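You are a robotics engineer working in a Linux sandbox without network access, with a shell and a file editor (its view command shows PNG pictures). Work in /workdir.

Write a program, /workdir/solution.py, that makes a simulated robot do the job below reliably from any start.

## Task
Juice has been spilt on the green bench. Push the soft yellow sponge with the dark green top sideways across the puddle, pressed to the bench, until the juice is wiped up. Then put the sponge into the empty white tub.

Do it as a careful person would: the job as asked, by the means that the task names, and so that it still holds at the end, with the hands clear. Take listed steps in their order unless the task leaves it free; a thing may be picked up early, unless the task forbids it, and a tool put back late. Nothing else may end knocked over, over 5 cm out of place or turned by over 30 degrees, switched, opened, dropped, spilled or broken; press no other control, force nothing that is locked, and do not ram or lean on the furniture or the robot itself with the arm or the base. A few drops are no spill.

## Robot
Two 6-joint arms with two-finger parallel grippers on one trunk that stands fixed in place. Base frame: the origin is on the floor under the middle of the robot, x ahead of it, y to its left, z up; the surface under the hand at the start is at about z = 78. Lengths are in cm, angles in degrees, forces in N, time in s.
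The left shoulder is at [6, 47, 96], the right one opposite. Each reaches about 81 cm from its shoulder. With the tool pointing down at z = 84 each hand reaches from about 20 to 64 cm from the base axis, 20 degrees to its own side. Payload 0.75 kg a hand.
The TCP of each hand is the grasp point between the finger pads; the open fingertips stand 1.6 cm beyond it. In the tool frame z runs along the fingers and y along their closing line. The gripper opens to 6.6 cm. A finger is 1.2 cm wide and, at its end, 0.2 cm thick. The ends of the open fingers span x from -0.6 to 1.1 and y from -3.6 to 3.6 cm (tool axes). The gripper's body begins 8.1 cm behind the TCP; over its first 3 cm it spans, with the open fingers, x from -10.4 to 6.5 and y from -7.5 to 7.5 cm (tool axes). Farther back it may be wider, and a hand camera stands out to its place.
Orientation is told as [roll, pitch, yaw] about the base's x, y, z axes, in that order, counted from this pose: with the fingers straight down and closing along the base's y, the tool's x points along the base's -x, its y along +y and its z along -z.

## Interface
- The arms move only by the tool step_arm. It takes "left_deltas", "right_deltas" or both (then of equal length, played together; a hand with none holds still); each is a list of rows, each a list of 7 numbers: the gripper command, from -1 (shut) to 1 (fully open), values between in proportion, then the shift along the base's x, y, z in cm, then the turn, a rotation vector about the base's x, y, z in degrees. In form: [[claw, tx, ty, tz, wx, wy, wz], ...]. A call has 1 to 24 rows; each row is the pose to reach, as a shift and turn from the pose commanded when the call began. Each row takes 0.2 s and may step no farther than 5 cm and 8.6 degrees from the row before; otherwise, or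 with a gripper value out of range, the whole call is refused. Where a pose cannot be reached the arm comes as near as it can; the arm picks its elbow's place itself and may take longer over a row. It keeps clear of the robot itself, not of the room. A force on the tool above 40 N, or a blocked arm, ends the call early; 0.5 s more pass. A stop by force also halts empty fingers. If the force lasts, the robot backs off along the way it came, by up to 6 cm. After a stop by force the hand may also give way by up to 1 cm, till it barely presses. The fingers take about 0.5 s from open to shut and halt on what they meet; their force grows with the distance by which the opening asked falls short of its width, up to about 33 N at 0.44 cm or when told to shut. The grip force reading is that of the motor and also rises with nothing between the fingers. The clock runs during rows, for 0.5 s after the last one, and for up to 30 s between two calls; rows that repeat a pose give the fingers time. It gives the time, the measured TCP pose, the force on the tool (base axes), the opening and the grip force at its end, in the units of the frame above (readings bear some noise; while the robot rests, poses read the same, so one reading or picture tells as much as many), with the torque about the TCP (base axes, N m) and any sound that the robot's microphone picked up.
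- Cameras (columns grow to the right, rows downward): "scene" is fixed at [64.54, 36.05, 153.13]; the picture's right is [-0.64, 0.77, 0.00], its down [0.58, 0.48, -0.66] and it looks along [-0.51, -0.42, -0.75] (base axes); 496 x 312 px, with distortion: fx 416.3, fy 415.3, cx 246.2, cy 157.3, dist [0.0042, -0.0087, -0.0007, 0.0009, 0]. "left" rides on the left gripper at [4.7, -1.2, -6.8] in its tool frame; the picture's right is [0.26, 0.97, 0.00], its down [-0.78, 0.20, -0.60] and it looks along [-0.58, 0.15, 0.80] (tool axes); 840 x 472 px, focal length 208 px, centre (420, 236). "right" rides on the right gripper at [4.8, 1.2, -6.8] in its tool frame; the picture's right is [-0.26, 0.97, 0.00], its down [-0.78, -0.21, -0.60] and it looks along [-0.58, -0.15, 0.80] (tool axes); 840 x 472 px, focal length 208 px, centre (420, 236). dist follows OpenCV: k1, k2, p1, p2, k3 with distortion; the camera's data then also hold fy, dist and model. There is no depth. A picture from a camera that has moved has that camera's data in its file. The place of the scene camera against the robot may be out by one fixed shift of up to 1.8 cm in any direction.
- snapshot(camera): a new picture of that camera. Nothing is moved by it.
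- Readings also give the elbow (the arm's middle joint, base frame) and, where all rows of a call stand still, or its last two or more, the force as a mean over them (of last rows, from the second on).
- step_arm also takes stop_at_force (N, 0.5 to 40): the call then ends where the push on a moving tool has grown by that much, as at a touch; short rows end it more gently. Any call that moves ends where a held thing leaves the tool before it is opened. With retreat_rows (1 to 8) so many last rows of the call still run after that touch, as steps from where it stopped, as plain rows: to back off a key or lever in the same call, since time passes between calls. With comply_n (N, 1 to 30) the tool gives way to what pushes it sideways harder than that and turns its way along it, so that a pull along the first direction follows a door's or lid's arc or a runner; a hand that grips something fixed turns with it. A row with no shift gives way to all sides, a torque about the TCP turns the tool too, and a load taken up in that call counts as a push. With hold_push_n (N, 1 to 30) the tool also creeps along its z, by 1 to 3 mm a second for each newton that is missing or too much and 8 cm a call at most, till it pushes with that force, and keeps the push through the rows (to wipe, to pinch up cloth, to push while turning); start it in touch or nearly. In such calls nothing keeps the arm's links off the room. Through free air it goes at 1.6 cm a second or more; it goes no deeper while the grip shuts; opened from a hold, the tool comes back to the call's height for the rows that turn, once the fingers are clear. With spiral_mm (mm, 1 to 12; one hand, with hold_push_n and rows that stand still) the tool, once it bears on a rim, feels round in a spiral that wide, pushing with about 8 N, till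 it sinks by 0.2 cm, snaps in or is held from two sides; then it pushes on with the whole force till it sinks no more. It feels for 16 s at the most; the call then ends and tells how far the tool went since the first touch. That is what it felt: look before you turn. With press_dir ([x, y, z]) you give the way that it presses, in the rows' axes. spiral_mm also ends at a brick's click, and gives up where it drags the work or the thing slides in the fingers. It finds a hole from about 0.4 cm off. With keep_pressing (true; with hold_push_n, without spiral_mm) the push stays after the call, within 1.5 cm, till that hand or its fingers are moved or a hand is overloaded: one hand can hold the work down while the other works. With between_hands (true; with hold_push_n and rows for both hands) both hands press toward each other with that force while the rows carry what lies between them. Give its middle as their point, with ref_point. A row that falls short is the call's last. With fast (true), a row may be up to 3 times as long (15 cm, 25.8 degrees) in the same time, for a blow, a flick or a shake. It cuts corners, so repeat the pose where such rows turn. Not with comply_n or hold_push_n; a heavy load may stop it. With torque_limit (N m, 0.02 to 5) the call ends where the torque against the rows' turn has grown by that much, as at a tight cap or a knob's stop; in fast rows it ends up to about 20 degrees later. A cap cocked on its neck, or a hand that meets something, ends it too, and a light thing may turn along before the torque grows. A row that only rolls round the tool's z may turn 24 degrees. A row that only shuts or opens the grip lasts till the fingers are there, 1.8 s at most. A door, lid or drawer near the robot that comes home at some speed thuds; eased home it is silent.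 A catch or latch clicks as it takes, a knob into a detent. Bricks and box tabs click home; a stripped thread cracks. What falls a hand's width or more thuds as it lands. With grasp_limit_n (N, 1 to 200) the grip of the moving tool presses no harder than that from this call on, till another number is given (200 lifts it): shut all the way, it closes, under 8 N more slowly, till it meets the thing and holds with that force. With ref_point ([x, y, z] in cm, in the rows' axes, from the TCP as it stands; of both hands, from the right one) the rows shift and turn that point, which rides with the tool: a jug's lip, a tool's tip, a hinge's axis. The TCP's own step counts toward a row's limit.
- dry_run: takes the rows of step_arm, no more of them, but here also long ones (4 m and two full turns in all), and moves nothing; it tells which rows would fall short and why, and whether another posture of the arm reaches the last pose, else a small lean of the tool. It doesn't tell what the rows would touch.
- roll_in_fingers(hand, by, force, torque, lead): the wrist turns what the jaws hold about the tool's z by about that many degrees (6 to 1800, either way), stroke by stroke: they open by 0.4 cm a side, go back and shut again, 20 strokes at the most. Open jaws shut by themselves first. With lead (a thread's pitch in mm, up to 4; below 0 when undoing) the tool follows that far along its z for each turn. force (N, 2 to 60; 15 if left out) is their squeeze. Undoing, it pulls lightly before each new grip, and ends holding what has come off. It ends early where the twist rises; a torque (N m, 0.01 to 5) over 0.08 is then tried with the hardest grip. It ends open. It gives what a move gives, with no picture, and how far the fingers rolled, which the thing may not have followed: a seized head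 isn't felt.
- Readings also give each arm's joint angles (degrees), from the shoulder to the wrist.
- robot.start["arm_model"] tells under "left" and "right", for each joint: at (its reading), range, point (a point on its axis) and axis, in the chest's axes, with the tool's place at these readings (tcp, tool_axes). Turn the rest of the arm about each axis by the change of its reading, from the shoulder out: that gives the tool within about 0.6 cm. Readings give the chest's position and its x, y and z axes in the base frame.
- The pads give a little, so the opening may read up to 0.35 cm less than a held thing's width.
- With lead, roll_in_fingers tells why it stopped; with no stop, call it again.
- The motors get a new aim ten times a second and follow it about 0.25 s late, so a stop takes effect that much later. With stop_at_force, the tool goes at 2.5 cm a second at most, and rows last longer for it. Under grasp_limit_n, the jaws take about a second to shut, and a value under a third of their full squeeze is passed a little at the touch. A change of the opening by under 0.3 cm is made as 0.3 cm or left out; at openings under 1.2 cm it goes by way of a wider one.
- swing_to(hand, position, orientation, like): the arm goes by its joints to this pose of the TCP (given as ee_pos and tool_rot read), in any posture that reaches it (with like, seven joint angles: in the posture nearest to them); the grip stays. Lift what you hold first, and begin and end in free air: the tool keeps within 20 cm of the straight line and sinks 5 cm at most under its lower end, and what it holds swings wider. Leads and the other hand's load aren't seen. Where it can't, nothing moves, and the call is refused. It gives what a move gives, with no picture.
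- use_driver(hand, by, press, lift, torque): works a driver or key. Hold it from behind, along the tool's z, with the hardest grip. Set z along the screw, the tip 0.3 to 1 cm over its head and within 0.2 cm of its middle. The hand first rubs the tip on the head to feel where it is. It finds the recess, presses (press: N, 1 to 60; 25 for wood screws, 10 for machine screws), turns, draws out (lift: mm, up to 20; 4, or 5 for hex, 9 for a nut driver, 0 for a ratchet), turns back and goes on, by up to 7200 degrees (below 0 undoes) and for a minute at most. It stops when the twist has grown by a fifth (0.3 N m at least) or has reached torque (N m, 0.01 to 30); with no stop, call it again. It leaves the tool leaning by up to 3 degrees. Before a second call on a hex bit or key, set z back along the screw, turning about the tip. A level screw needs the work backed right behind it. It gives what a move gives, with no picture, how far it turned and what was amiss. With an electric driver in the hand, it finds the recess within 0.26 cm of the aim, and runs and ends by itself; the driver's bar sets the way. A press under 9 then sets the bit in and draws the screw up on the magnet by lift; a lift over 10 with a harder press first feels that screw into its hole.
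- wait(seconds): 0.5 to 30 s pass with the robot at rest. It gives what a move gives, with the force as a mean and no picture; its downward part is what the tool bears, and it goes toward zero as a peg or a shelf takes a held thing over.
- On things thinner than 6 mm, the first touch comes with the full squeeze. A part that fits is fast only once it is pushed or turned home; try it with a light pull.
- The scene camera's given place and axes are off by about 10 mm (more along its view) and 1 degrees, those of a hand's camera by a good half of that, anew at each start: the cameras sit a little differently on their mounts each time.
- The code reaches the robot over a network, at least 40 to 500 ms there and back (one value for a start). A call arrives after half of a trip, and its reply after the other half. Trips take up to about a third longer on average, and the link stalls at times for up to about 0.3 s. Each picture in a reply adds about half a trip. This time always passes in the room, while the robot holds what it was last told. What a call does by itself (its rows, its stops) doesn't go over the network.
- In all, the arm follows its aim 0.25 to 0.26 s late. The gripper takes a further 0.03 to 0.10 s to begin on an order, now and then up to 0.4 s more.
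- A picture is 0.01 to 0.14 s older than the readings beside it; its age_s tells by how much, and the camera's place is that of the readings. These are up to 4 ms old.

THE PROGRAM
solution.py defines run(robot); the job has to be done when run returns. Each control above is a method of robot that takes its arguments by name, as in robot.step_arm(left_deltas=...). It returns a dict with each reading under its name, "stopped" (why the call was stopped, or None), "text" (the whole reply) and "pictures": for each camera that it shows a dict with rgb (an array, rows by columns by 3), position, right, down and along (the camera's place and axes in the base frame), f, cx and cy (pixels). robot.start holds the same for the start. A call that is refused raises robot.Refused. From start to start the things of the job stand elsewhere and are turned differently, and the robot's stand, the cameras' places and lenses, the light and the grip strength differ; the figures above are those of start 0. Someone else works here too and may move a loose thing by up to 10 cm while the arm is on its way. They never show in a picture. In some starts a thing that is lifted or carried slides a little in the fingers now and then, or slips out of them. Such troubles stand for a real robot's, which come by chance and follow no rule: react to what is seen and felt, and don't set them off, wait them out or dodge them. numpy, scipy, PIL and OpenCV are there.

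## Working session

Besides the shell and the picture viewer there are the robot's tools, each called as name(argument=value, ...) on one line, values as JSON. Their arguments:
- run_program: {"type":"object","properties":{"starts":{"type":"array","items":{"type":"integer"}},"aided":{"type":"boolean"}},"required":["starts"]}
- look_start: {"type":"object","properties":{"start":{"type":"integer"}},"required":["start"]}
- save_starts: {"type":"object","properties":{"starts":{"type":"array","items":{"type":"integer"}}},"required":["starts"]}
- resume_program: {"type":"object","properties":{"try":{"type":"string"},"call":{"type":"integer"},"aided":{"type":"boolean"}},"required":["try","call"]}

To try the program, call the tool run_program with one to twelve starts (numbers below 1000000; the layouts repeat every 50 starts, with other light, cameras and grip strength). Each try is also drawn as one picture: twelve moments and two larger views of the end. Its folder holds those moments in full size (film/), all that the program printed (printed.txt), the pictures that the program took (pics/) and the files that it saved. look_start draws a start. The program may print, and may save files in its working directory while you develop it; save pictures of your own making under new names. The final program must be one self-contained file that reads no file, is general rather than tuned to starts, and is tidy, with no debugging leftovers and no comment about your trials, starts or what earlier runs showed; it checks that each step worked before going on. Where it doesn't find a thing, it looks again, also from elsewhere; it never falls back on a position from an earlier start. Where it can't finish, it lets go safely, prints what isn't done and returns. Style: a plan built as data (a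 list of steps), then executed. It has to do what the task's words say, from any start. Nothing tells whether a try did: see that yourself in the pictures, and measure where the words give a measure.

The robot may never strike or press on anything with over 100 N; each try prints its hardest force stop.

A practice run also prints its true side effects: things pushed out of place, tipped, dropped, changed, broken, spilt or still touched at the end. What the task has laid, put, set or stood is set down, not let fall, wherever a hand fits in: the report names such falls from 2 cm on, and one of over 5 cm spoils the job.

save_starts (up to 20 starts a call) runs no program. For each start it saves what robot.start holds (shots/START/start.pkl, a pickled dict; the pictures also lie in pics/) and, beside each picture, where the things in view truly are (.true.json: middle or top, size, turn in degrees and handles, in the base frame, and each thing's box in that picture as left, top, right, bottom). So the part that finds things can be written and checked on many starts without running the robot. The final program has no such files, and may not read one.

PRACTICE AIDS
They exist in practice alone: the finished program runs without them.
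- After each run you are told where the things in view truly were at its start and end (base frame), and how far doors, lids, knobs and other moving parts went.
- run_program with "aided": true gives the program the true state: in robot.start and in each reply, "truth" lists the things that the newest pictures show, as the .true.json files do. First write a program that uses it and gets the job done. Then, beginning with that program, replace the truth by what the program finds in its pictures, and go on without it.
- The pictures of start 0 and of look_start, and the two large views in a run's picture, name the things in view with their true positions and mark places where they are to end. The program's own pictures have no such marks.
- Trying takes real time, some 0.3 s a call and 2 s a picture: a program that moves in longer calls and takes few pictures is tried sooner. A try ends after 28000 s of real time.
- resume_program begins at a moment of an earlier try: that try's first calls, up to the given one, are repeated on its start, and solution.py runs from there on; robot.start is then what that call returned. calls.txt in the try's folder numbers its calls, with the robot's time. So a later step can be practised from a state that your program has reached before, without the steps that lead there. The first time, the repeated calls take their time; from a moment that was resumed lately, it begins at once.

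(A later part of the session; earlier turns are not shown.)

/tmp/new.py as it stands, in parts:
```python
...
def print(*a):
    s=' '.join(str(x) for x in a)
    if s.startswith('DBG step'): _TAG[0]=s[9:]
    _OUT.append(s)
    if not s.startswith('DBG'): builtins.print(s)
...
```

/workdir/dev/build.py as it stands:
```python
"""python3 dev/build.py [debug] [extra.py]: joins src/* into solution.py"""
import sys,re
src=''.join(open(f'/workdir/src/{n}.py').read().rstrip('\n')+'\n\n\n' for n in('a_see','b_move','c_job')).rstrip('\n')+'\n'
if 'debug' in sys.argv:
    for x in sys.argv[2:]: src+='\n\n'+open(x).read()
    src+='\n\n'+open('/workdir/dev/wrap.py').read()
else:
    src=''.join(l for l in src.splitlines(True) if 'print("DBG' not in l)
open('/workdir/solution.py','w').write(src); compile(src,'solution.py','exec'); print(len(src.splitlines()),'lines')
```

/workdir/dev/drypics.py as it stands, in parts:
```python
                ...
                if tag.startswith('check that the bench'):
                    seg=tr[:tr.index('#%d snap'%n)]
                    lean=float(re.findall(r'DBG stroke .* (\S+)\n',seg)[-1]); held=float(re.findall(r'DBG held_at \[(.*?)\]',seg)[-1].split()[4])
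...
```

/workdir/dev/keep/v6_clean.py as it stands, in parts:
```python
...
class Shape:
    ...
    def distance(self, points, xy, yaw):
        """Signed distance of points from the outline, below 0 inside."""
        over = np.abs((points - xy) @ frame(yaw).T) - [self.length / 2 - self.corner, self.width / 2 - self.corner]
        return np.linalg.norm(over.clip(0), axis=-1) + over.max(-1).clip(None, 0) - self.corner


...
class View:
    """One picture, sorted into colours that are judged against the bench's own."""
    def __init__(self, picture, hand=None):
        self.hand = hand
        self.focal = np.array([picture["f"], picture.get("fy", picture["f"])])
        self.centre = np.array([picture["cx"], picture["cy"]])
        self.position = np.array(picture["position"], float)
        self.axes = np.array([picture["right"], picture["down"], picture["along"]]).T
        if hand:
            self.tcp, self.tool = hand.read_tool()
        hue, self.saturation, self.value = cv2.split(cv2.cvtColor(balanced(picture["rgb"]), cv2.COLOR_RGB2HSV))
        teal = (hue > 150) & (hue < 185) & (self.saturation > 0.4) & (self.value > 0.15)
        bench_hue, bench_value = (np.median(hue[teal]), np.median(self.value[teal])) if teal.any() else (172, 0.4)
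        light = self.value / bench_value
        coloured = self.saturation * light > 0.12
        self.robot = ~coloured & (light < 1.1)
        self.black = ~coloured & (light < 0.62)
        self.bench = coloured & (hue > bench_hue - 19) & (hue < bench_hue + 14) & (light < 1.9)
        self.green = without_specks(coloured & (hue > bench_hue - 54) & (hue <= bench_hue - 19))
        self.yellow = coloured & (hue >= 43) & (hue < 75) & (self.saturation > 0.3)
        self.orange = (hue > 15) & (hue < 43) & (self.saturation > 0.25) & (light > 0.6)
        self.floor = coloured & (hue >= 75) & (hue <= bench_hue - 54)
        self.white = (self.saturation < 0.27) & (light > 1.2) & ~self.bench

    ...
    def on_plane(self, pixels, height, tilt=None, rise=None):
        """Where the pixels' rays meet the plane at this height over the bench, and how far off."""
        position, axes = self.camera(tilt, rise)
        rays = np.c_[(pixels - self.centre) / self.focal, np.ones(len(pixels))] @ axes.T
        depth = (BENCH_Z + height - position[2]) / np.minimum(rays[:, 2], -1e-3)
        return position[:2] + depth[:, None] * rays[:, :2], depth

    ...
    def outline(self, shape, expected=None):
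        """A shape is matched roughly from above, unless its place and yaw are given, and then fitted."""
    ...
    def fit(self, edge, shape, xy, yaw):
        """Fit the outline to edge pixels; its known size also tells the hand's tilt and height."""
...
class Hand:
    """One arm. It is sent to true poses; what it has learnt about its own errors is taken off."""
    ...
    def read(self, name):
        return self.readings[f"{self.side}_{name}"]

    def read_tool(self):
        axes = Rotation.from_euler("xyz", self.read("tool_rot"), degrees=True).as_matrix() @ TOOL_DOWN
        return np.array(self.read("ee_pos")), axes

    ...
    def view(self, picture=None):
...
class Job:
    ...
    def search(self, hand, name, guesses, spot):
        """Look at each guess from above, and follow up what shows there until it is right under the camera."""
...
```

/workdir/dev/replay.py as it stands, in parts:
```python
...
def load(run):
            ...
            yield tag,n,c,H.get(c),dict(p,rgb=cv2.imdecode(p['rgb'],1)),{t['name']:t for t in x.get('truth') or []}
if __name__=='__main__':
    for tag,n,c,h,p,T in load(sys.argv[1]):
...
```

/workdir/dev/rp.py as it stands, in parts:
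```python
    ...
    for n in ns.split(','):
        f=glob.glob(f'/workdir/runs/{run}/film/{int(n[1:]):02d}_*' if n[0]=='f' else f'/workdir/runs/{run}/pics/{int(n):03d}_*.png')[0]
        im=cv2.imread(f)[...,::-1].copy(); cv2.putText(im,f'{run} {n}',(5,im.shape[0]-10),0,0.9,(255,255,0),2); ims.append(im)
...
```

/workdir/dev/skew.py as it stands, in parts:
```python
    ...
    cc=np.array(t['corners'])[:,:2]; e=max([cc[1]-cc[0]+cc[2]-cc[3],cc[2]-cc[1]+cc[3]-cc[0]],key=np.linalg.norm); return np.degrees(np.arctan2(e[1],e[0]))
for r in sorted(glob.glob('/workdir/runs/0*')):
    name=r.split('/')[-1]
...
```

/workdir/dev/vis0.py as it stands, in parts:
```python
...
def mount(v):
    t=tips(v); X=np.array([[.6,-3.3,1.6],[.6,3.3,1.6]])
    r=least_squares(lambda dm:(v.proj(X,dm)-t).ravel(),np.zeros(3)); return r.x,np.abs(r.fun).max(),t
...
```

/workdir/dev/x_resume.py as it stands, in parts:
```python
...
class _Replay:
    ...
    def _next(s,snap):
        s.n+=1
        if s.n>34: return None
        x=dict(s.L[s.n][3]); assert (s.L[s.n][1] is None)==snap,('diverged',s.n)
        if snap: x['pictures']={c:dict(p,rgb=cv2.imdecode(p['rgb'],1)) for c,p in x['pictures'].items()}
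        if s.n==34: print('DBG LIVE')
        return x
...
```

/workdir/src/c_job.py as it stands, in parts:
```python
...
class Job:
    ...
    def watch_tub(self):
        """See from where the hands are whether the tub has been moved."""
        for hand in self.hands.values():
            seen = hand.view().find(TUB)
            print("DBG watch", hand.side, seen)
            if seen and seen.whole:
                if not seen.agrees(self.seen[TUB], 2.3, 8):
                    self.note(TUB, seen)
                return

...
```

View /workdir/dev/m0.png

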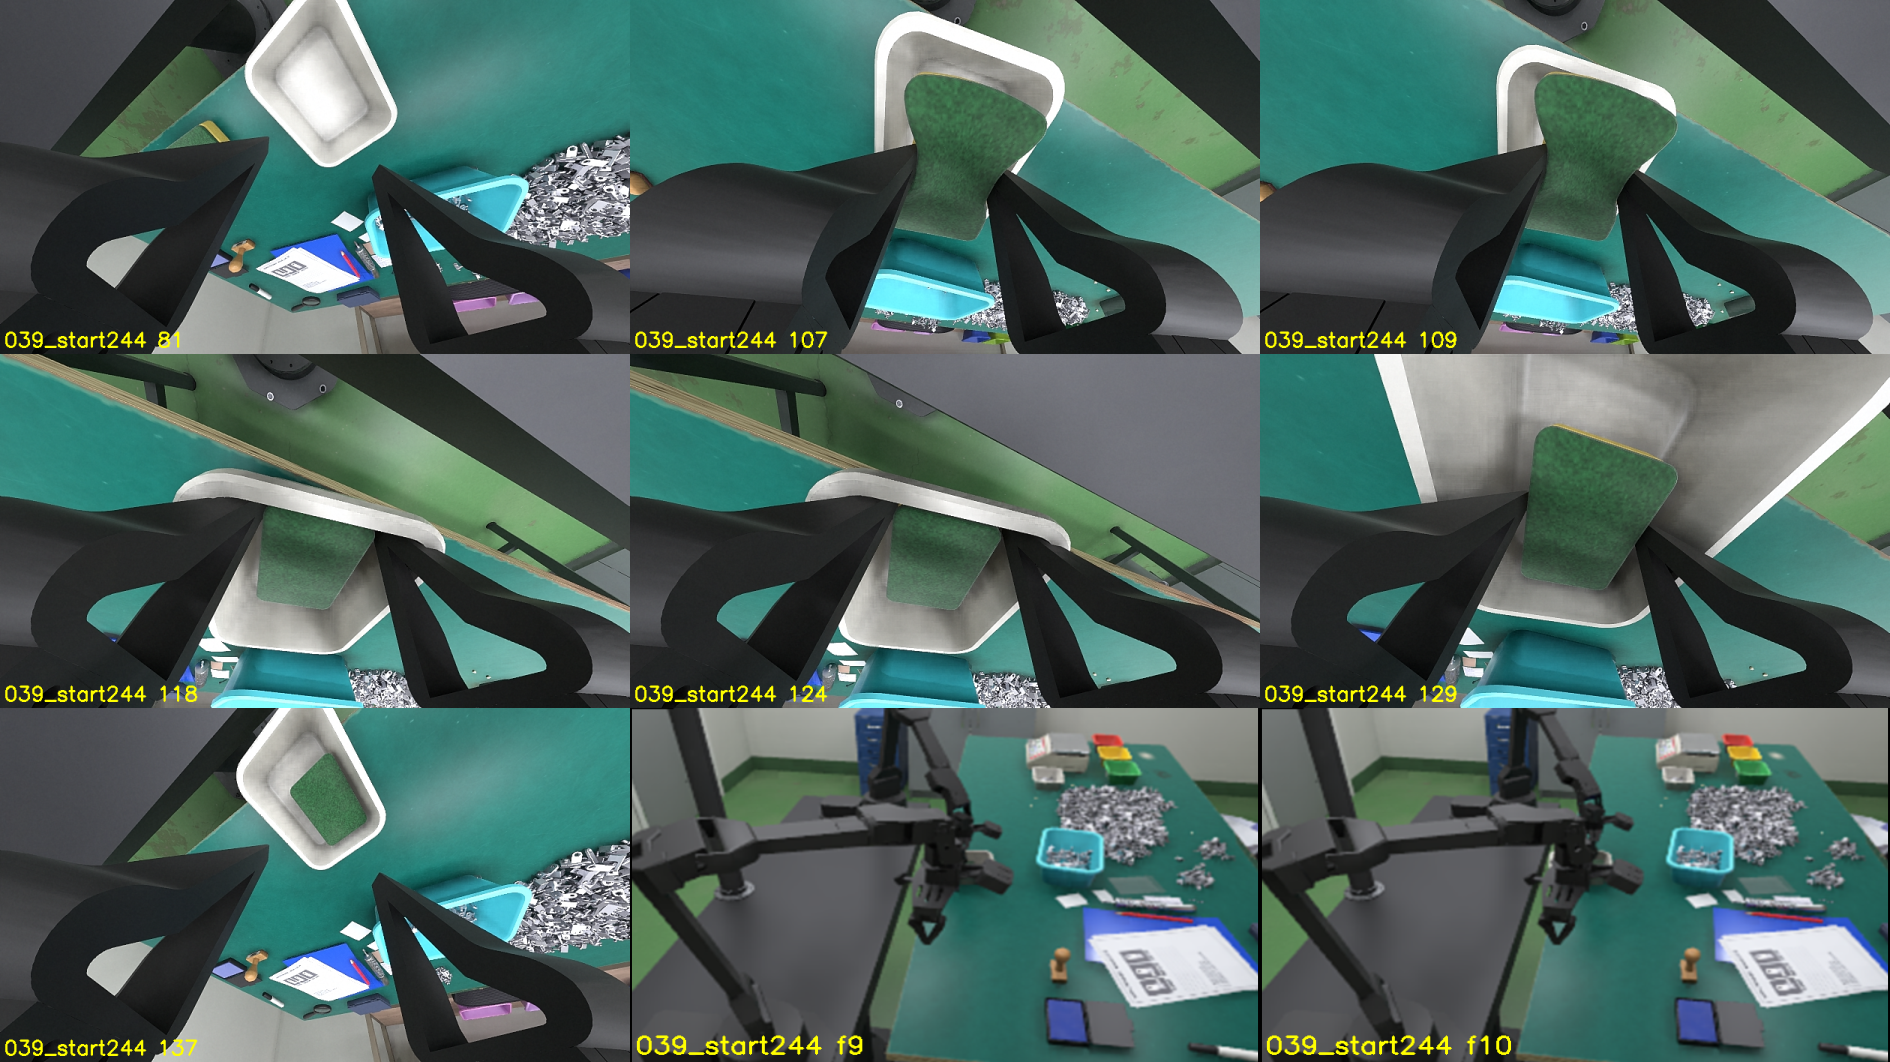

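```bash
cd /workdir && cat > dev/tubslide.py <<'E'
"""tubslide.py RUN n...: top view (tool frame) of the left pictures of a clean run"""
import sys,json,cv2,numpy as np
sys.path.insert(0,'/workdir'); import importlib.util
sp=importlib.util.spec_from_file_location('s','/workdir/dev/keep/v6_clean.py'); S=importlib.util.module_from_spec(sp); sp.loader.exec_module(S)
ims=[]
for a in sys.argv[1:]:
  run,ns=a.split(':')
  for n in ns.split(','):
    import glob
    f=glob.glob(f'/workdir/runs/{run}/pics/{int(n):03d}_*.png')[0]; j=json.load(open(f[:-3]+'json')); im=cv2.imread(f); side=f.split('_')[-1][:-4]
    A=np.array([j['right'],j['down'],j['along']]).T; pos=np.array(j['position']); s=1 if side=='left' else -1
    T=np.array([[0.26*s,0.97,0],[-0.78,0.2*s,-0.6],[-0.58,0.15*s,0.8]]).T; R=A@np.linalg.inv(T); tcp=pos-R@[4.7,-1.2*s,-6.8]
    fw=-R[:2,0]/np.linalg.norm(R[:2,0]); lf=np.array([-fw[1],fw[0]])
    row=[]
    for h in (3.6,5.45):
        u,v=np.meshgrid(np.arange(10,-10,-0.05),np.arange(16,-8,-0.05))
        P=np.dstack([tcp[0]+v*fw[0]+u*lf[0],tcp[1]+v*fw[1]+u*lf[1],np.full(u.shape,78+h)]); L=(P-pos)@A
        px=np.float32([j['cx'],j['cy']]+j['f']*L[...,:2]/np.maximum(L[...,2:],1e-3)); o=cv2.remap(im,px,None,cv2.INTER_LINEAR)
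        for k in range(-8,16,2): cv2.line(o,(0,int((16-k)/0.05)),(400 if k==0 else 20,int((16-k)/0.05)),(0,0,255),1)
        cv2.line(o,(200,0),(200,480),(0,0,255),1); cv2.putText(o,f'{run[-3:]} {n} h{h}',(25,16),0,0.6,(0,255,255),1); row.append(o)
    print(n,tcp.round(1),np.degrees(np.arctan2(fw[1],fw[0])).round(1),R[:,2].round(2)); ims.append(np.vstack(row))
cv2.imwrite('/workdir/dev/m0.png',np.hstack(ims))
E
python3 dev/tubslide.py 039_start244:109,118,124,129
```

```text
109 [27.9 22.1 88. ] 10.4 [ 0.    0.01 -1.  ]
118 [23.9 21.6 82.1] 8.4 [ 0.01  0.   -1.  ]
124 [22.  21.5 82.2] 9.0 [ 0.  0. -1.]
129 [29.1 22.5 82. ] 9.0 [ 0.  0. -1.]
```

View /workdir/dev/m0.png

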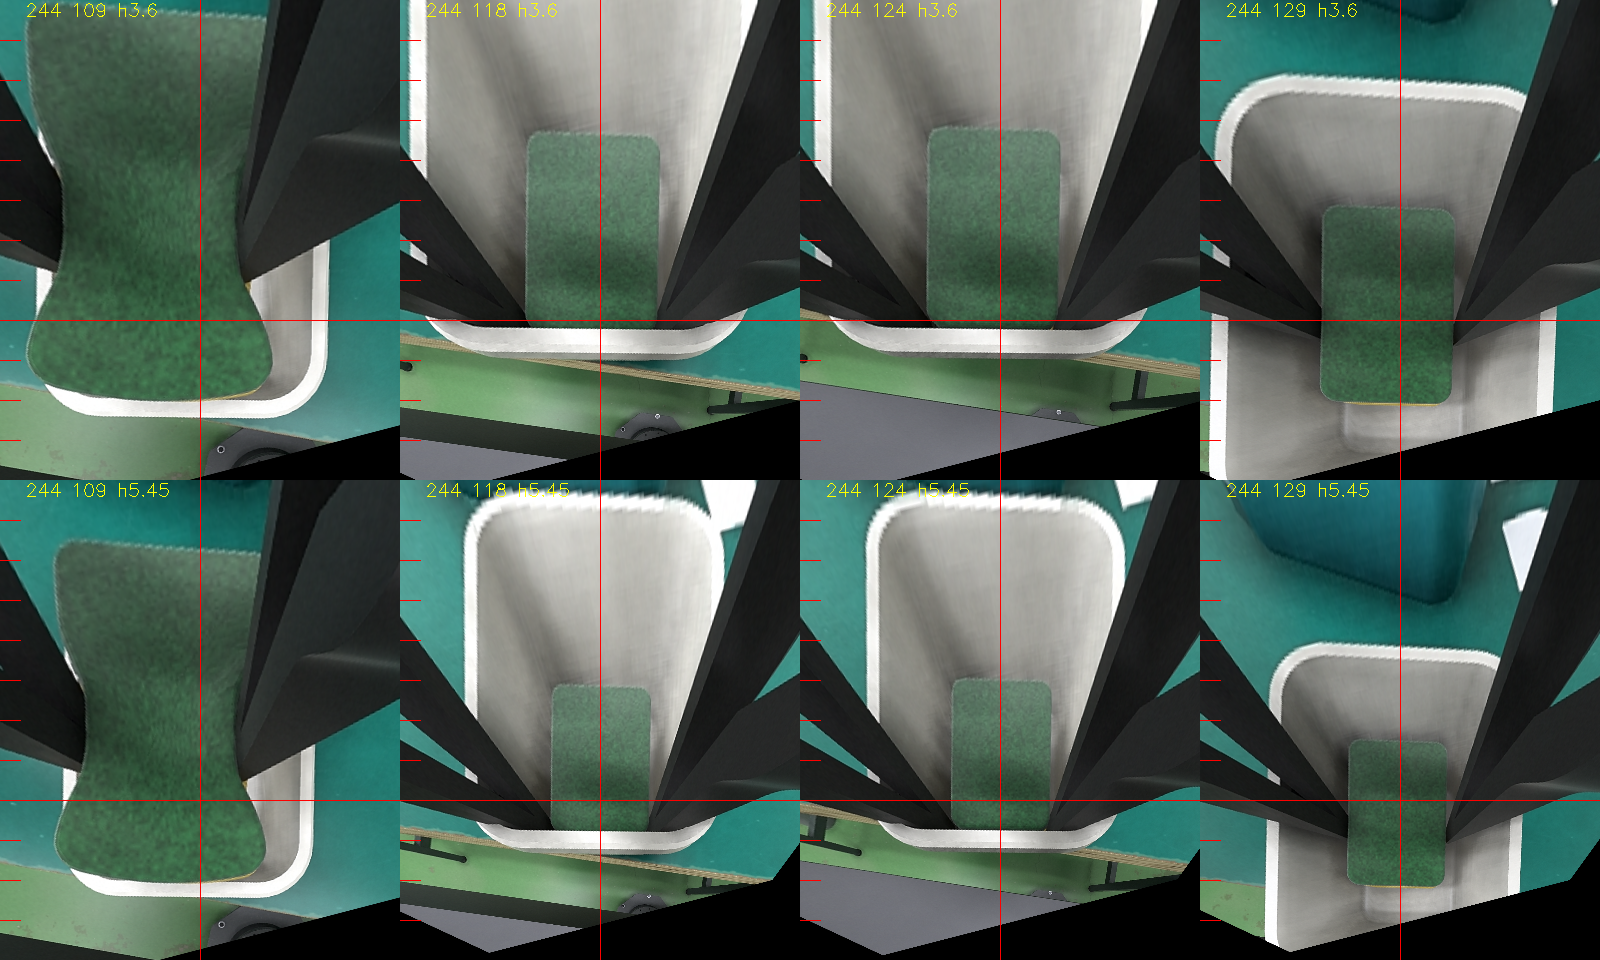

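```bash
cd /workdir && python3 dev/build.py debug
```

```text
1182 lines
```

run_program(starts=[244], aided=true)

```text
start 244: the program ran to its end; ended at 146 s after 114 calls; force stops 0; side effects: none; picture: runs/040_start244/film.png
truly, at the start (base frame, cm): sponge middle [40.0, -20.9, 79.6]; spare tub middle [31.3, 22.7, 80.7], turned 9.0 degrees; hinge lug middle [54.8, 30.5, 79.2], turned 116.0 degrees; hinge lug middle [55.8, 25.7, 79.2], turned 178.0 degrees; hinge lug middle [57.9, 23.1, 79.2], turned -18.0 degrees; hinge lug middle [59.0, 22.7, 79.5], turned 93.0 degrees; hinge lug middle [58.1, 27.4, 80.3], turned -43.0 degrees; hinge lug middle [58.4, 26.5, 79.4], turned 1.0 degrees; hinge lug middle [59.0, 23.1, 79.8], turned 178.0 degrees; hinge lug middle [59.7, 24.7, 79.8], turned 20.0 degrees; hinge lug middle [56.8, 30.2, 78.5], turned -178.0 degrees; hinge lug middle [60.6, 22.3, 79.7], turned 99.0 degrees; hinge lug middle [54.2, 35.0, 79.7], turned 165.0 degrees; hinge lug middle [58.9, 27.6, 78.6], turned 169.0 degrees; turquoise parts tub middle [59.7, 30.8, 81.7], turned 82.0 degrees; white paper scrap middle [59.5, 14.5, 78.1], its own corners [[63.5, 13.6, 78.0], [61.4, 18.1, 78.0], [55.5, 15.4, 78.0], [57.6, 10.9, 78.0]], 100% lying open
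truly, at the end (base frame, cm): sponge middle [32.1, 22.9, 80.0]; spare tub middle [31.3, 22.7, 80.7], turned 9.0 degrees; hinge lug middle [54.8, 30.5, 79.2], turned 116.0 degrees; hinge lug middle [54.2, 35.0, 79.7], turned 165.0 degrees; ink pad middle [54.6, -29.0, 78.9], turned 90.0 degrees; turquoise parts tub middle [59.7, 30.8, 81.7], turned 82.0 degrees; hinge lug middle [59.1, 35.8, 79.8], turned -39.0 degrees; rubber stamp middle [54.0, -15.0, 81.9], turned -90.0 degrees; hinge lug middle [59.4, 30.1, 79.2], turned -164.0 degrees; hinge lug middle [59.0, 23.1, 79.8], turned 178.0 degrees; hinge lug middle [60.0, 34.4, 79.4], turned -65.0 degrees; hinge lug middle [60.7, 37.4, 79.7], turned 171.0 degrees; hinge lug middle [60.6, 22.3, 79.7], turned 99.0 degrees; hinge lug middle [62.1, 31.6, 78.6], turned -129.0 degrees; hinge lug middle [60.6, 39.2, 79.8], turned -125.0 degrees; hinge lug middle [63.1, 30.1, 79.3], turned -24.0 degrees
truly, parts that move: ink pad lid turns from 0 (shut) to 180 (open) degrees: 180 at the start, 180 to 180 on the way, 180 at the end
The juice is wiped up and the sponge is in the tub.
```

```bash
cd /workdir && sed -n '/DBG step look into the tub/,$p' runs/040_start244/trace.txt | grep -v "true sponge" | uniq | sed 's/Sighting(shape=Shape([^)]*)//' | awk '/true tub/{if($0==last)next; last=$0} {print}' | cut -c1-210
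```

```text
DBG step look into the tub
  #74 t97.2 l n7 d[  2.11 -10.58  -4.8 ] -> [32.43, 21.24, 96.84] rot [-0.2, 0.9, -43.9] F [-9.4, 10.8, -3.9] w 6.60 g 0.0   
      true tub [31.3, 22.7, 80.7] yaw 9.0
  #75 snap left
DBG sight white tub , xy=array([31.71, 22.41]), yaw=np.float64(9.509936736663146), coverage=0.7777777777777778, tilt=array([-0.07, -0.18]), rise=np.float64(0.7010015758466837))
  #76 snap left
DBG in tub 0.0 0.0
DBG step find the sponge again
  #77 t99.9 l n8 d[ -2.46 -21.77   0.24] -> [30.28, -0.58, 96.84] rot [0.2, -1.0, -63.3] F [-11.3, 22.1, -7.5] w 6.60 g 0.1   
  #78 snap left
DBG sight sponge , xy=array([30.25, -1.23]), yaw=np.float64(74.34164056116472), coverage=0.9722222222222222, tilt=array([0.22, 0.17]), rise=np.float64(0.27736454380828707))
DBG step take the sponge up
  #79 t102.6 l n9 d[ -0.26  -0.39 -12.59] -> [30.02, -1.28, 84.82] rot [-0.9, -1.3, -106.0] F [2.1, -5.7, 4.4] w 6.60 g 0.2   
  #80 snap left
DBG sight sponge , xy=array([29.83, -1.28]), yaw=np.float64(74.53028043741007), coverage=1.0, tilt=array([-0.32, -0.22]), rise=np.float64(0.2519267768362828))
  #81 t104.5 l n4 d[-1.21  1.07  1.46] -> [28.57, 0.21, 84.18] rot [19.6, 0.9, -105.8] F [7.7, -19.5, -4.2] w 6.60 g 0.0   
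  #82 t105.3 l n1 d[ 0.13 -0.46  0.98] -> [28.71, 0.05, 84.71] rot [20.2, 0.8, -105.3] F [1.5, -3.4, -5.2] w 6.60 g 0.0   
  #83 t106.7 l n4 d[-0.03  0.11 -2.94] -> [28.67, -0.33, 83.87] rot [18.5, -0.9, -105.2] F [-4.7, 10.2, 2.0] w 6.60 g 0.1   
  #84 t108.1 l n4 d[ 0.34  0.41 -1.39] -> [28.93, 0.12, 82.39] rot [15.9, 0.9, -105.4] F [-6.9, 17.3, 1.5] w 6.60 g 0.1   
  #85 t109.3 l n3 d[ 0.76 -0.43  0.  ] -> [29.6, -0.28, 82.31] rot [13.8, 0.5, -105.6] F [-7.4, 18.6, 1.1] w 6.60 g 0.0   
  #86 t110.5 l n3 d[ 0.52 -0.15 -0.11] -> [30.16, -0.42, 82.18] rot [10.4, 0.0, -105.3] F [-9.6, 19.5, 1.2] w 6.60 g 0.1   
  #87 t112.5 l n7 d[ 0.84 -0.25 -0.53] -> [31.11, -0.68, 81.61] rot [-0.3, 0.6, -105.3] F [-12.3, 21.2, 1.2] w 6.60 g 0.1   
  #88 snap left
DBG entry (array([ 0.96, -0.25]), 0.9166666666666666, np.float64(0.020376786076286624), np.float64(-2.527554303144143))
  #89 t113.9 l n3 d[-0.23  0.25 -1.6 ] -> [31.08, -0.73, 80.57] rot [0.1, 0.1, -105.5] F [3.4, -4.3, 5.6] w 6.60 g 0.1   
DBG held_at [  31.08   -0.73   80.82 -105.5     0.28    0.02] [-0.32 -0.22] 0.2519267768362828
  #90 t115.3 l n3 d[0. 0. 0.] -> [31.02, -0.68, 80.39] rot [0.3, 0.3, -105.7] F [-2.9, 4.8, 3.9] w 3.93 g 7.7   
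  #91 t116.3 l n2 d[ 0.3  -0.59  5.12] -> [30.99, -0.65, 82.8] rot [-0.2, 0.8, -105.7] F [-2.7, 2.7, -7.9] w 3.90 g 6.5   
DBG step put the sponge into the tub
  #92 t117.5 l n3 d[-0.05  0.09  5.23] -> [31.01, -0.75, 88.09] rot [-0.2, 0.9, -105.7] F [-0.9, 2.0, -9.0] w 3.90 g 6.7   
  #93 t121.7 l n17 d[-1.36 23.13 -0.77] -> [29.83, 21.79, 89.43] rot [3.2, -1.3, 9.5] F [9.1, -12.0, -2.7] w 3.90 g 6.2   
  #94 t122.5 l n1 d[-0.16  0.23 -1.43] -> [29.77, 22.16, 88.06] rot [0.2, 0.0, 9.6] F [9.5, -11.5, -1.2] w 3.90 g 6.4   
  #95 snap left
DBG tub 0 (array([30.9 , 22.91]), np.float64(7.223331033971682), 0.3333333333333333)
  #96 t123.7 l n1 d[-0.87  0.48 -0.03] -> [29.04, 22.68, 88.03] rot [0.5, -0.3, 7.2] F [9.3, -10.2, -2.1] w 3.90 g 7.1   
  #97 snap left
DBG tub 0 None
  #98 t125.5 l n4 d[-6.76 -3.9  -0.02] -> [22.32, 18.99, 87.89] rot [0.2, -0.3, 7.3] F [7.0, -12.0, -2.2] w 3.90 g 6.9   
  #99 snap left
DBG tub 1 (array([31.72, 22.94]), np.float64(8.813495693227743), 0.4166666666666667)
  #100 t126.7 l n1 d[ 1.18 -0.44 -0.4 ] -> [23.07, 18.58, 88.07] rot [0.4, -0.1, 8.8] F [-7.7, 11.1, -1.4] w 3.90 g 6.0   
  #101 snap left
DBG tub 1 (array([31.68, 22.9 ]), np.float64(9.386285160685388), 0.4166666666666667)
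  #102 t129.6 l n10 d[ 8.67  4.36 -0.58] -> [31.66, 22.89, 87.55] rot [0.3, -0.1, 9.3] F [-9.5, 9.3, -0.8] w 3.90 g 6.6   
  #103 t131.6 l n7 d[-0.33  0.38 -5.86] -> [31.75, 22.89, 82.12] rot [0.3, 0.1, 9.3] F [2.2, -3.1, 5.2] w 3.90 g 6.6   
  #104 t133.8 l n3 d[0. 0. 0.] -> [31.7, 22.86, 82.06] rot [0.3, 0.2, 9.2] F [0.5, -2.2, 0.1] w 6.57 g 0.1   
  #105 t134.8 l n2 d[-0.66 -0.53  0.98] -> [30.86, 22.72, 82.0] rot [0.2, 0.0, 9.2] F [10.6, -9.7, -4.6] w 6.57 g 0.2   
  #106 t135.8 l n2 d[-1.09 -0.19  0.05] -> [29.87, 22.49, 82.04] rot [0.2, 0.0, 9.1] F [10.9, -10.0, -5.4] w 6.57 g 0.1   
  #107 t137.0 l n3 d[-1.72 -0.21  0.01] -> [28.12, 22.32, 82.12] rot [0.3, 0.1, 9.5] F [10.2, -9.9, -5.7] w 6.57 g 0.0   
  #108 t138.4 l n4 d[-1.86 -0.34 -0.07] -> [26.26, 22.0, 82.13] rot [0.4, 0.4, 9.4] F [8.6, -9.7, -5.4] w 6.57 g 0.1   
  #109 snap left
DBG between 0.0
  #110 t140.2 l n5 d[ 0.24 -0.29  3.96] -> [26.2, 21.91, 85.78] rot [0.6, 0.5, 9.3] F [-1.1, 1.5, -10.1] w 6.57 g 0.2   
DBG step check that the sponge is in the tub
  #111 t143.0 l n10 d[ 6.34  0.67 11.06] -> [32.81, 22.24, 97.52] rot [-0.5, 1.1, -43.2] F [-10.2, 8.2, -3.2] w 6.57 g 0.1   
  #112 snap left
DBG sight white tub , xy=array([31.69, 22.39]), yaw=np.float64(9.537757707043566), coverage=0.8055555555555556, tilt=array([-0.18, -0.06]), rise=np.float64(0.6952208609160498))
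  #113 snap left
DBG in tub 54.452637 0.0
DBG step withdraw
  #114 t145.6 l n7 d[-2.56  9.09  4.25] -> [30.63, 30.9, 101.58] rot [0.7, -0.9, -0.4] F [11.1, -7.7, 3.2] w 6.57 g 0.1   
The juice is wiped up and the sponge is in the tub.
```

```bash
cd /workdir && cat > dev/tubfit.py <<'E'
import sys,json,cv2,numpy as np,pickle,importlib.util
np.set_printoptions(suppress=True,linewidth=220,precision=2)
sp=importlib.util.spec_from_file_location('s','/workdir/dev/keep/v6_clean.py'); S=importlib.util.module_from_spec(sp); sys.modules['s']=S; sp.loader.exec_module(S)
L=pickle.load(open('/workdir/runs/040_start244/log.pkl','rb'))
class R: start=L[0][3]
rd=dict(R.start); h=S.Hand(R,'left',rd)
def pic(x): p=x['pictures']['left']; return dict(p,rgb=cv2.imdecode(p['rgb'],1))
for tag,k,n,x in L[1:95]:
    rd.update({a:b for a,b in x.items() if a!='pictures'})
    if k is None and 'left' in x['pictures'] and x['left_grip_width']>6.4 and n<89: h.view(pic(x))
h.tilt,h.rise,h.doubt,h.opening=np.array([-0.32,-0.22]),0.25,S.LATER_DOUBT,3.8; print('mount',h.mount)
x=L[95][3]; rd.update(x); tcp,ax=h.read_tool(); p=pic(x); A=np.array([p['right'],p['down'],p['along']]).T; relA=ax.T@A; relp=ax.T@(np.array(p['position'])-tcp)
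ims=[]; fit=S.View.fit
def spy(self,edge,shape,xy,yaw):
    r=fit(self,edge,shape,xy,yaw); print('  rough',xy,yaw,'->',r and (r.xy,round(r.yaw,1),round(r.coverage,2),r.tilt,round(r.rise,2)))
    im=cur.copy(); im[edge[:,1],edge[:,0]]=(255,0,0)
    if r:
        g=np.mgrid[0:840,0:472].reshape(2,-1).T; pts,_=self.on_plane(g,shape.top,r.tilt,r.rise); m=np.abs(shape.distance(pts,r.xy,r.yaw))<0.03; im[g[m,1],g[m,0]]=(0,0,255)
    ims.append(im[:300,200:720]); return r
S.View.fit=spy
for n in (107,109):
    j=json.load(open(f'/workdir/runs/039_start244/pics/{n}_left.json')); cur=j['rgb']=cv2.imread(f'/workdir/runs/039_start244/pics/{n}_left.png')[...,::-1].copy()
    A=np.array([j['right'],j['down'],j['along']]).T; ax=A@np.linalg.inv(relA); tcp=np.array(j['position'])-ax@relp; h.read_tool=lambda tcp=tcp,ax=ax:(tcp,ax); print(n,tcp)
    v=h.view(j); v.outline(S.TUB); v.outline(S.TUB,(np.array([31.7,22.4]),9.5))
cv2.imwrite('/workdir/dev/m0.png',cv2.resize(np.vstack([np.hstack(ims[k:k+2]) for k in range(0,len(ims)-1,2)]),None,fx=1.6,fy=1.6,interpolation=0)[...,::-1])
E
python3 dev/tubfit.py
```

```text
Traceback (most recent call last):
  File "/workdir/dev/tubfit.py", line 10, in <module>
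    if k is None and 'left' in x['pictures'] and x['left_grip_width']>6.4 and n<89: h.view(pic(x))
                                                 ~^^^^^^^^^^^^^^^^^^^
KeyError: 'left_grip_width'
```

View /workdir/dev/m0.png

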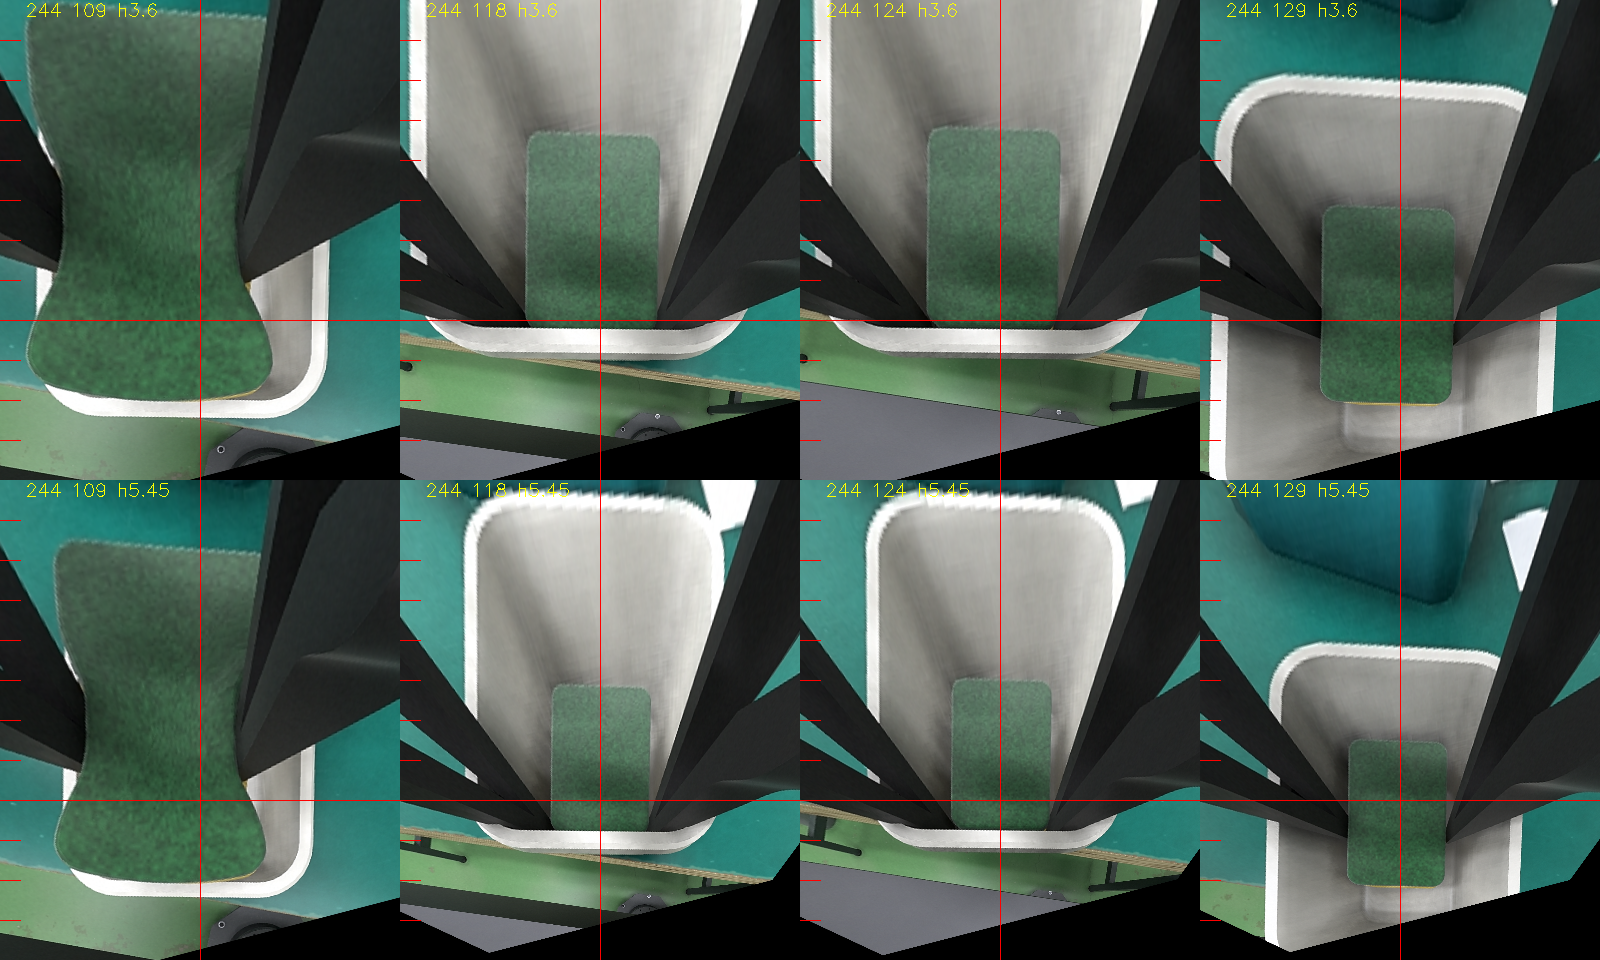

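```bash
cd /workdir && sed -i "s/x\['left_grip_width'\]>6.4/rd['left_grip_width']>6.4/" dev/tubfit.py && python3 dev/tubfit.py
```

```text
mount [-0.41 -0.51  0.3 ]
107 [29.5  21.99 88.23]
  rough [29.5 22.5] 9.0 -> (array([30.18, 22.53]), np.float64(9.6), 0.36, array([-0.89,  0.19]), np.float64(0.42))
  rough [31.7 22.4] 9.5 -> None
109 [27.95 22.12 87.98]
  rough [31.5 22.5] 9.0 -> (array([31.59, 23.06]), np.float64(9.9), 0.33, array([-0.24, -0.08]), np.float64(-0.3))
  rough [31.7 22.4] 9.5 -> (array([31.52, 23.08]), np.float64(10.0), 0.47, array([0.14, 1.88]), np.float64(0.25))
```

View /workdir/dev/m0.png

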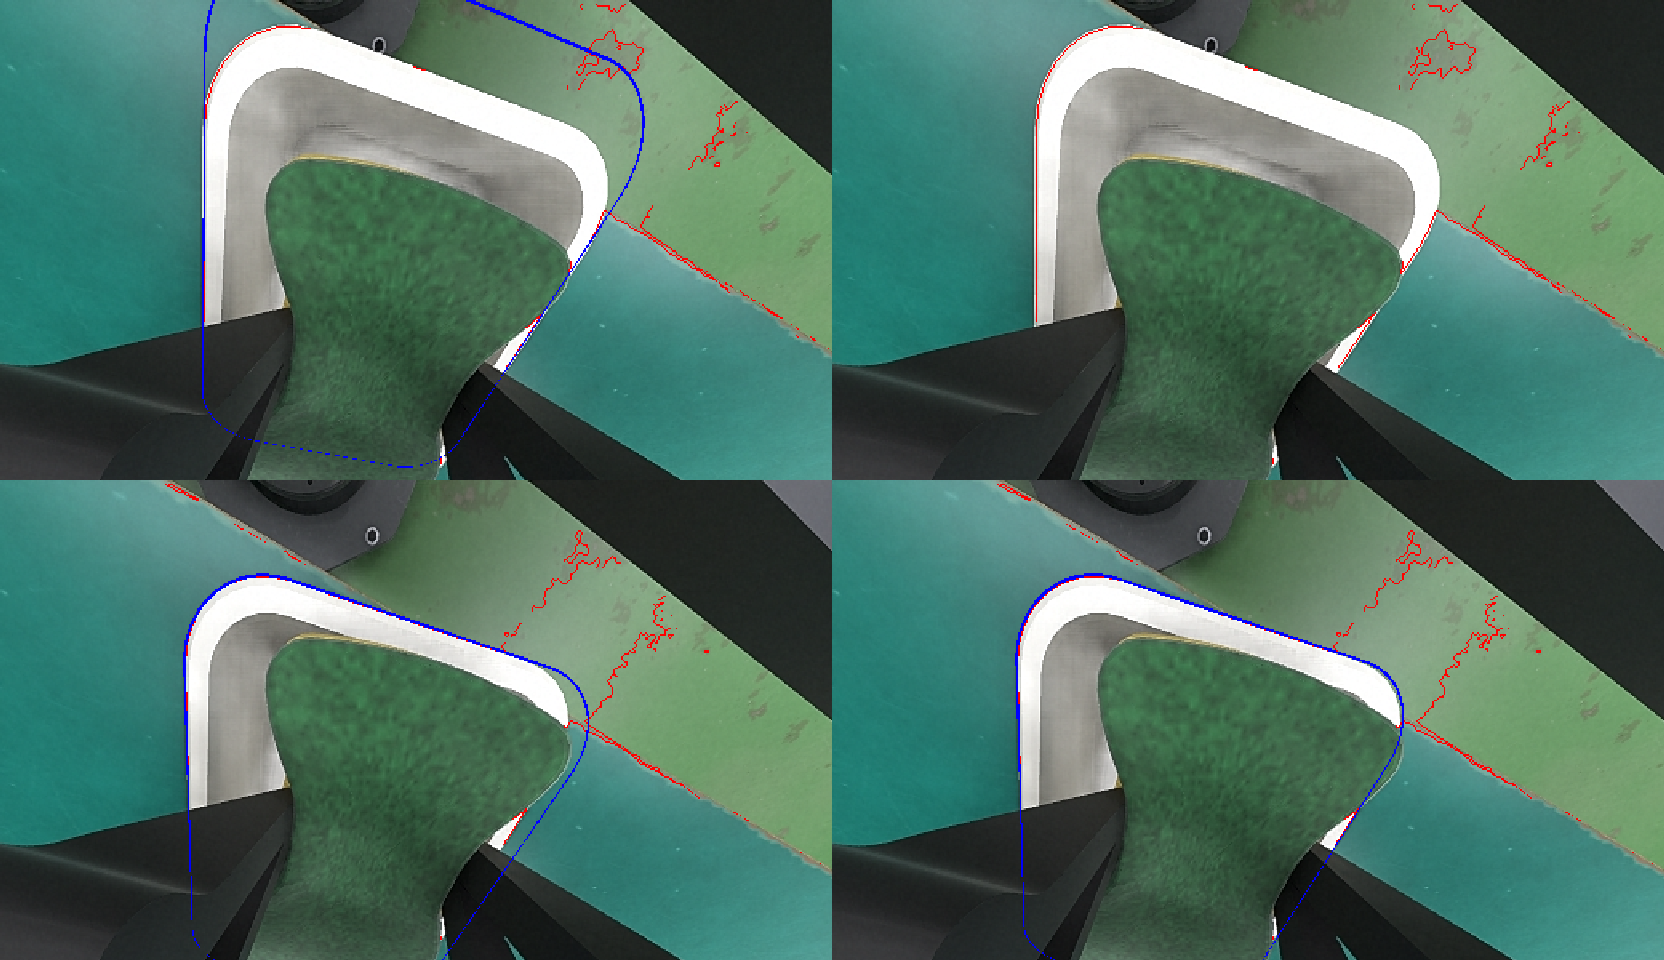

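```bash
cd /workdir && cat > dev/tubset.py <<'E'
"""collects in-hand tub views (and open-hand tub views) with hand state -> dev/tubset.pkl"""
import sys,json,cv2,numpy as np,pickle,importlib.util,glob,re
from multiprocessing import Pool
sp=importlib.util.spec_from_file_location('s','/workdir/dev/keep/v6_clean.py'); S=importlib.util.module_from_spec(sp); sys.modules['s']=S; sp.loader.exec_module(S)
def one(r):
    try: L=pickle.load(open(r+'/log.pkl','rb')); tr=open(r+'/trace.txt').read()
    except Exception: return []
    if 'DBG LIVE' in tr: return []
    class R: start=L[0][3]
    rd=dict(R.start); H={s:S.Hand(R,s,rd) for s in('left','right')}; out=[]; ref=None
    for tag,k,n,x in L[1:]:
        rd.update({a:b for a,b in x.items() if a!='pictures'})
        if k is not None: continue
        for s,p in x['pictures'].items():
            if s=='scene': continue
            h=H[s]; opened=rd[s+'_grip_width']>6.4
            if opened and len(h.mount_shifts)<4: h.view(dict(p,rgb=cv2.imdecode(p['rgb'],1)))
            after=tr[tr.index('#%d snap'%n):]; nxt=re.search(r'\n(DBG[^\n]*|  #[^\n]*)',after); nxt=nxt.group(1) if nxt else ''
            if nxt.startswith('DBG tub') or nxt.startswith('DBG sight white') or nxt.startswith('DBG watch'):
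                m=re.findall(r'DBG held_at \[.*?\] \[(.*?)\] (\S+)',tr[:tr.index('#%d snap'%n)]); inhand=nxt.startswith('DBG tub')
                tilt,rise=(np.array(m[-1][0].split(),float),float(m[-1][1])) if m and inhand else (np.zeros(2),0.0)
                T=[t for t in x.get('truth') or [] if t['name']=='spare tub']
                out.append(dict(run=r.split('/')[-1],n=n,side=s,pic=p,tool=h.read_tool(),mount=h.mount.copy(),tilt=tilt,rise=rise,shoulder=h.shoulder,inhand=inhand,truth=np.r_[T[0]['centre'][:2],T[0]['yaw']] if T else None))
    return out
if __name__=='__main__':
    D=sum(Pool(8).map(one,[r for r in sorted(glob.glob('/workdir/runs/0*')) if r.split('/')[-1]>='013']),[])
    pickle.dump(D,open('/workdir/dev/tubset.pkl','wb')); print(len(D),sum(d['inhand'] for d in D),sum(d['truth'] is not None for d in D),sum(d['inhand'] and d['truth'] is not None for d in D))
E
nproc; python3 dev/tubset.py
python3 - <<'E'
import glob,re,collections
c=collections.Counter()
for f in sorted(glob.glob('/workdir/runs/0*/trace.txt')):
    if f.split('/')[3]<'019': continue
    tr=open(f).read()
    for seg in tr.split('DBG step ')[1:]:
        b=re.findall(r'DBG between (\S+)',seg)
        if b:
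            key=(seg[:10],''.join('Y' if float(x)<1.5 else 'n' for x in b)); c[key]+=1
            if key[1]!='Y': print(f.split('/')[3],key,[round(float(x),1) for x in b])
print(c)
E
```

```text
2
933 106 660 65
019_start27 ('take the s', 'nY') [1.8, 1.0]
019_start27 ('take the s', 'nnn') [5.0, 3.6, 2.9]
021_start12 ('take the s', 'nnn') [5.8, 6.0, 6.0]
021_start64 ('take the s', 'nnn') [6.0, 5.6, 5.8]
021_start75 ('take the s', 'nnn') [6.2, 5.5, 5.8]
022_start12 ('put the sp', 'nnn') [6.0, 6.0, 6.0]
029_start48 ('set the sp', 'nnn') [5.8, 5.8, 6.2]
032_start41 ('set the sp', 'nnn') [6.0, 6.0, 6.0]
040_start244 ('set the sp', 'nY') [2.0, 0.0]
Counter({('set the sp', 'Y'): 46, ('put the sp', 'Y'): 43, ('take the s', 'nnn'): 4, ('take the s', 'Y'): 2, ('set the sp', 'nnn'): 2, ('wipe the j', 'Y'): 2, ('take the s', 'nY'): 1, ('put the sp', 'nnn'): 1, ('set the sp', 'nY'): 1})
```

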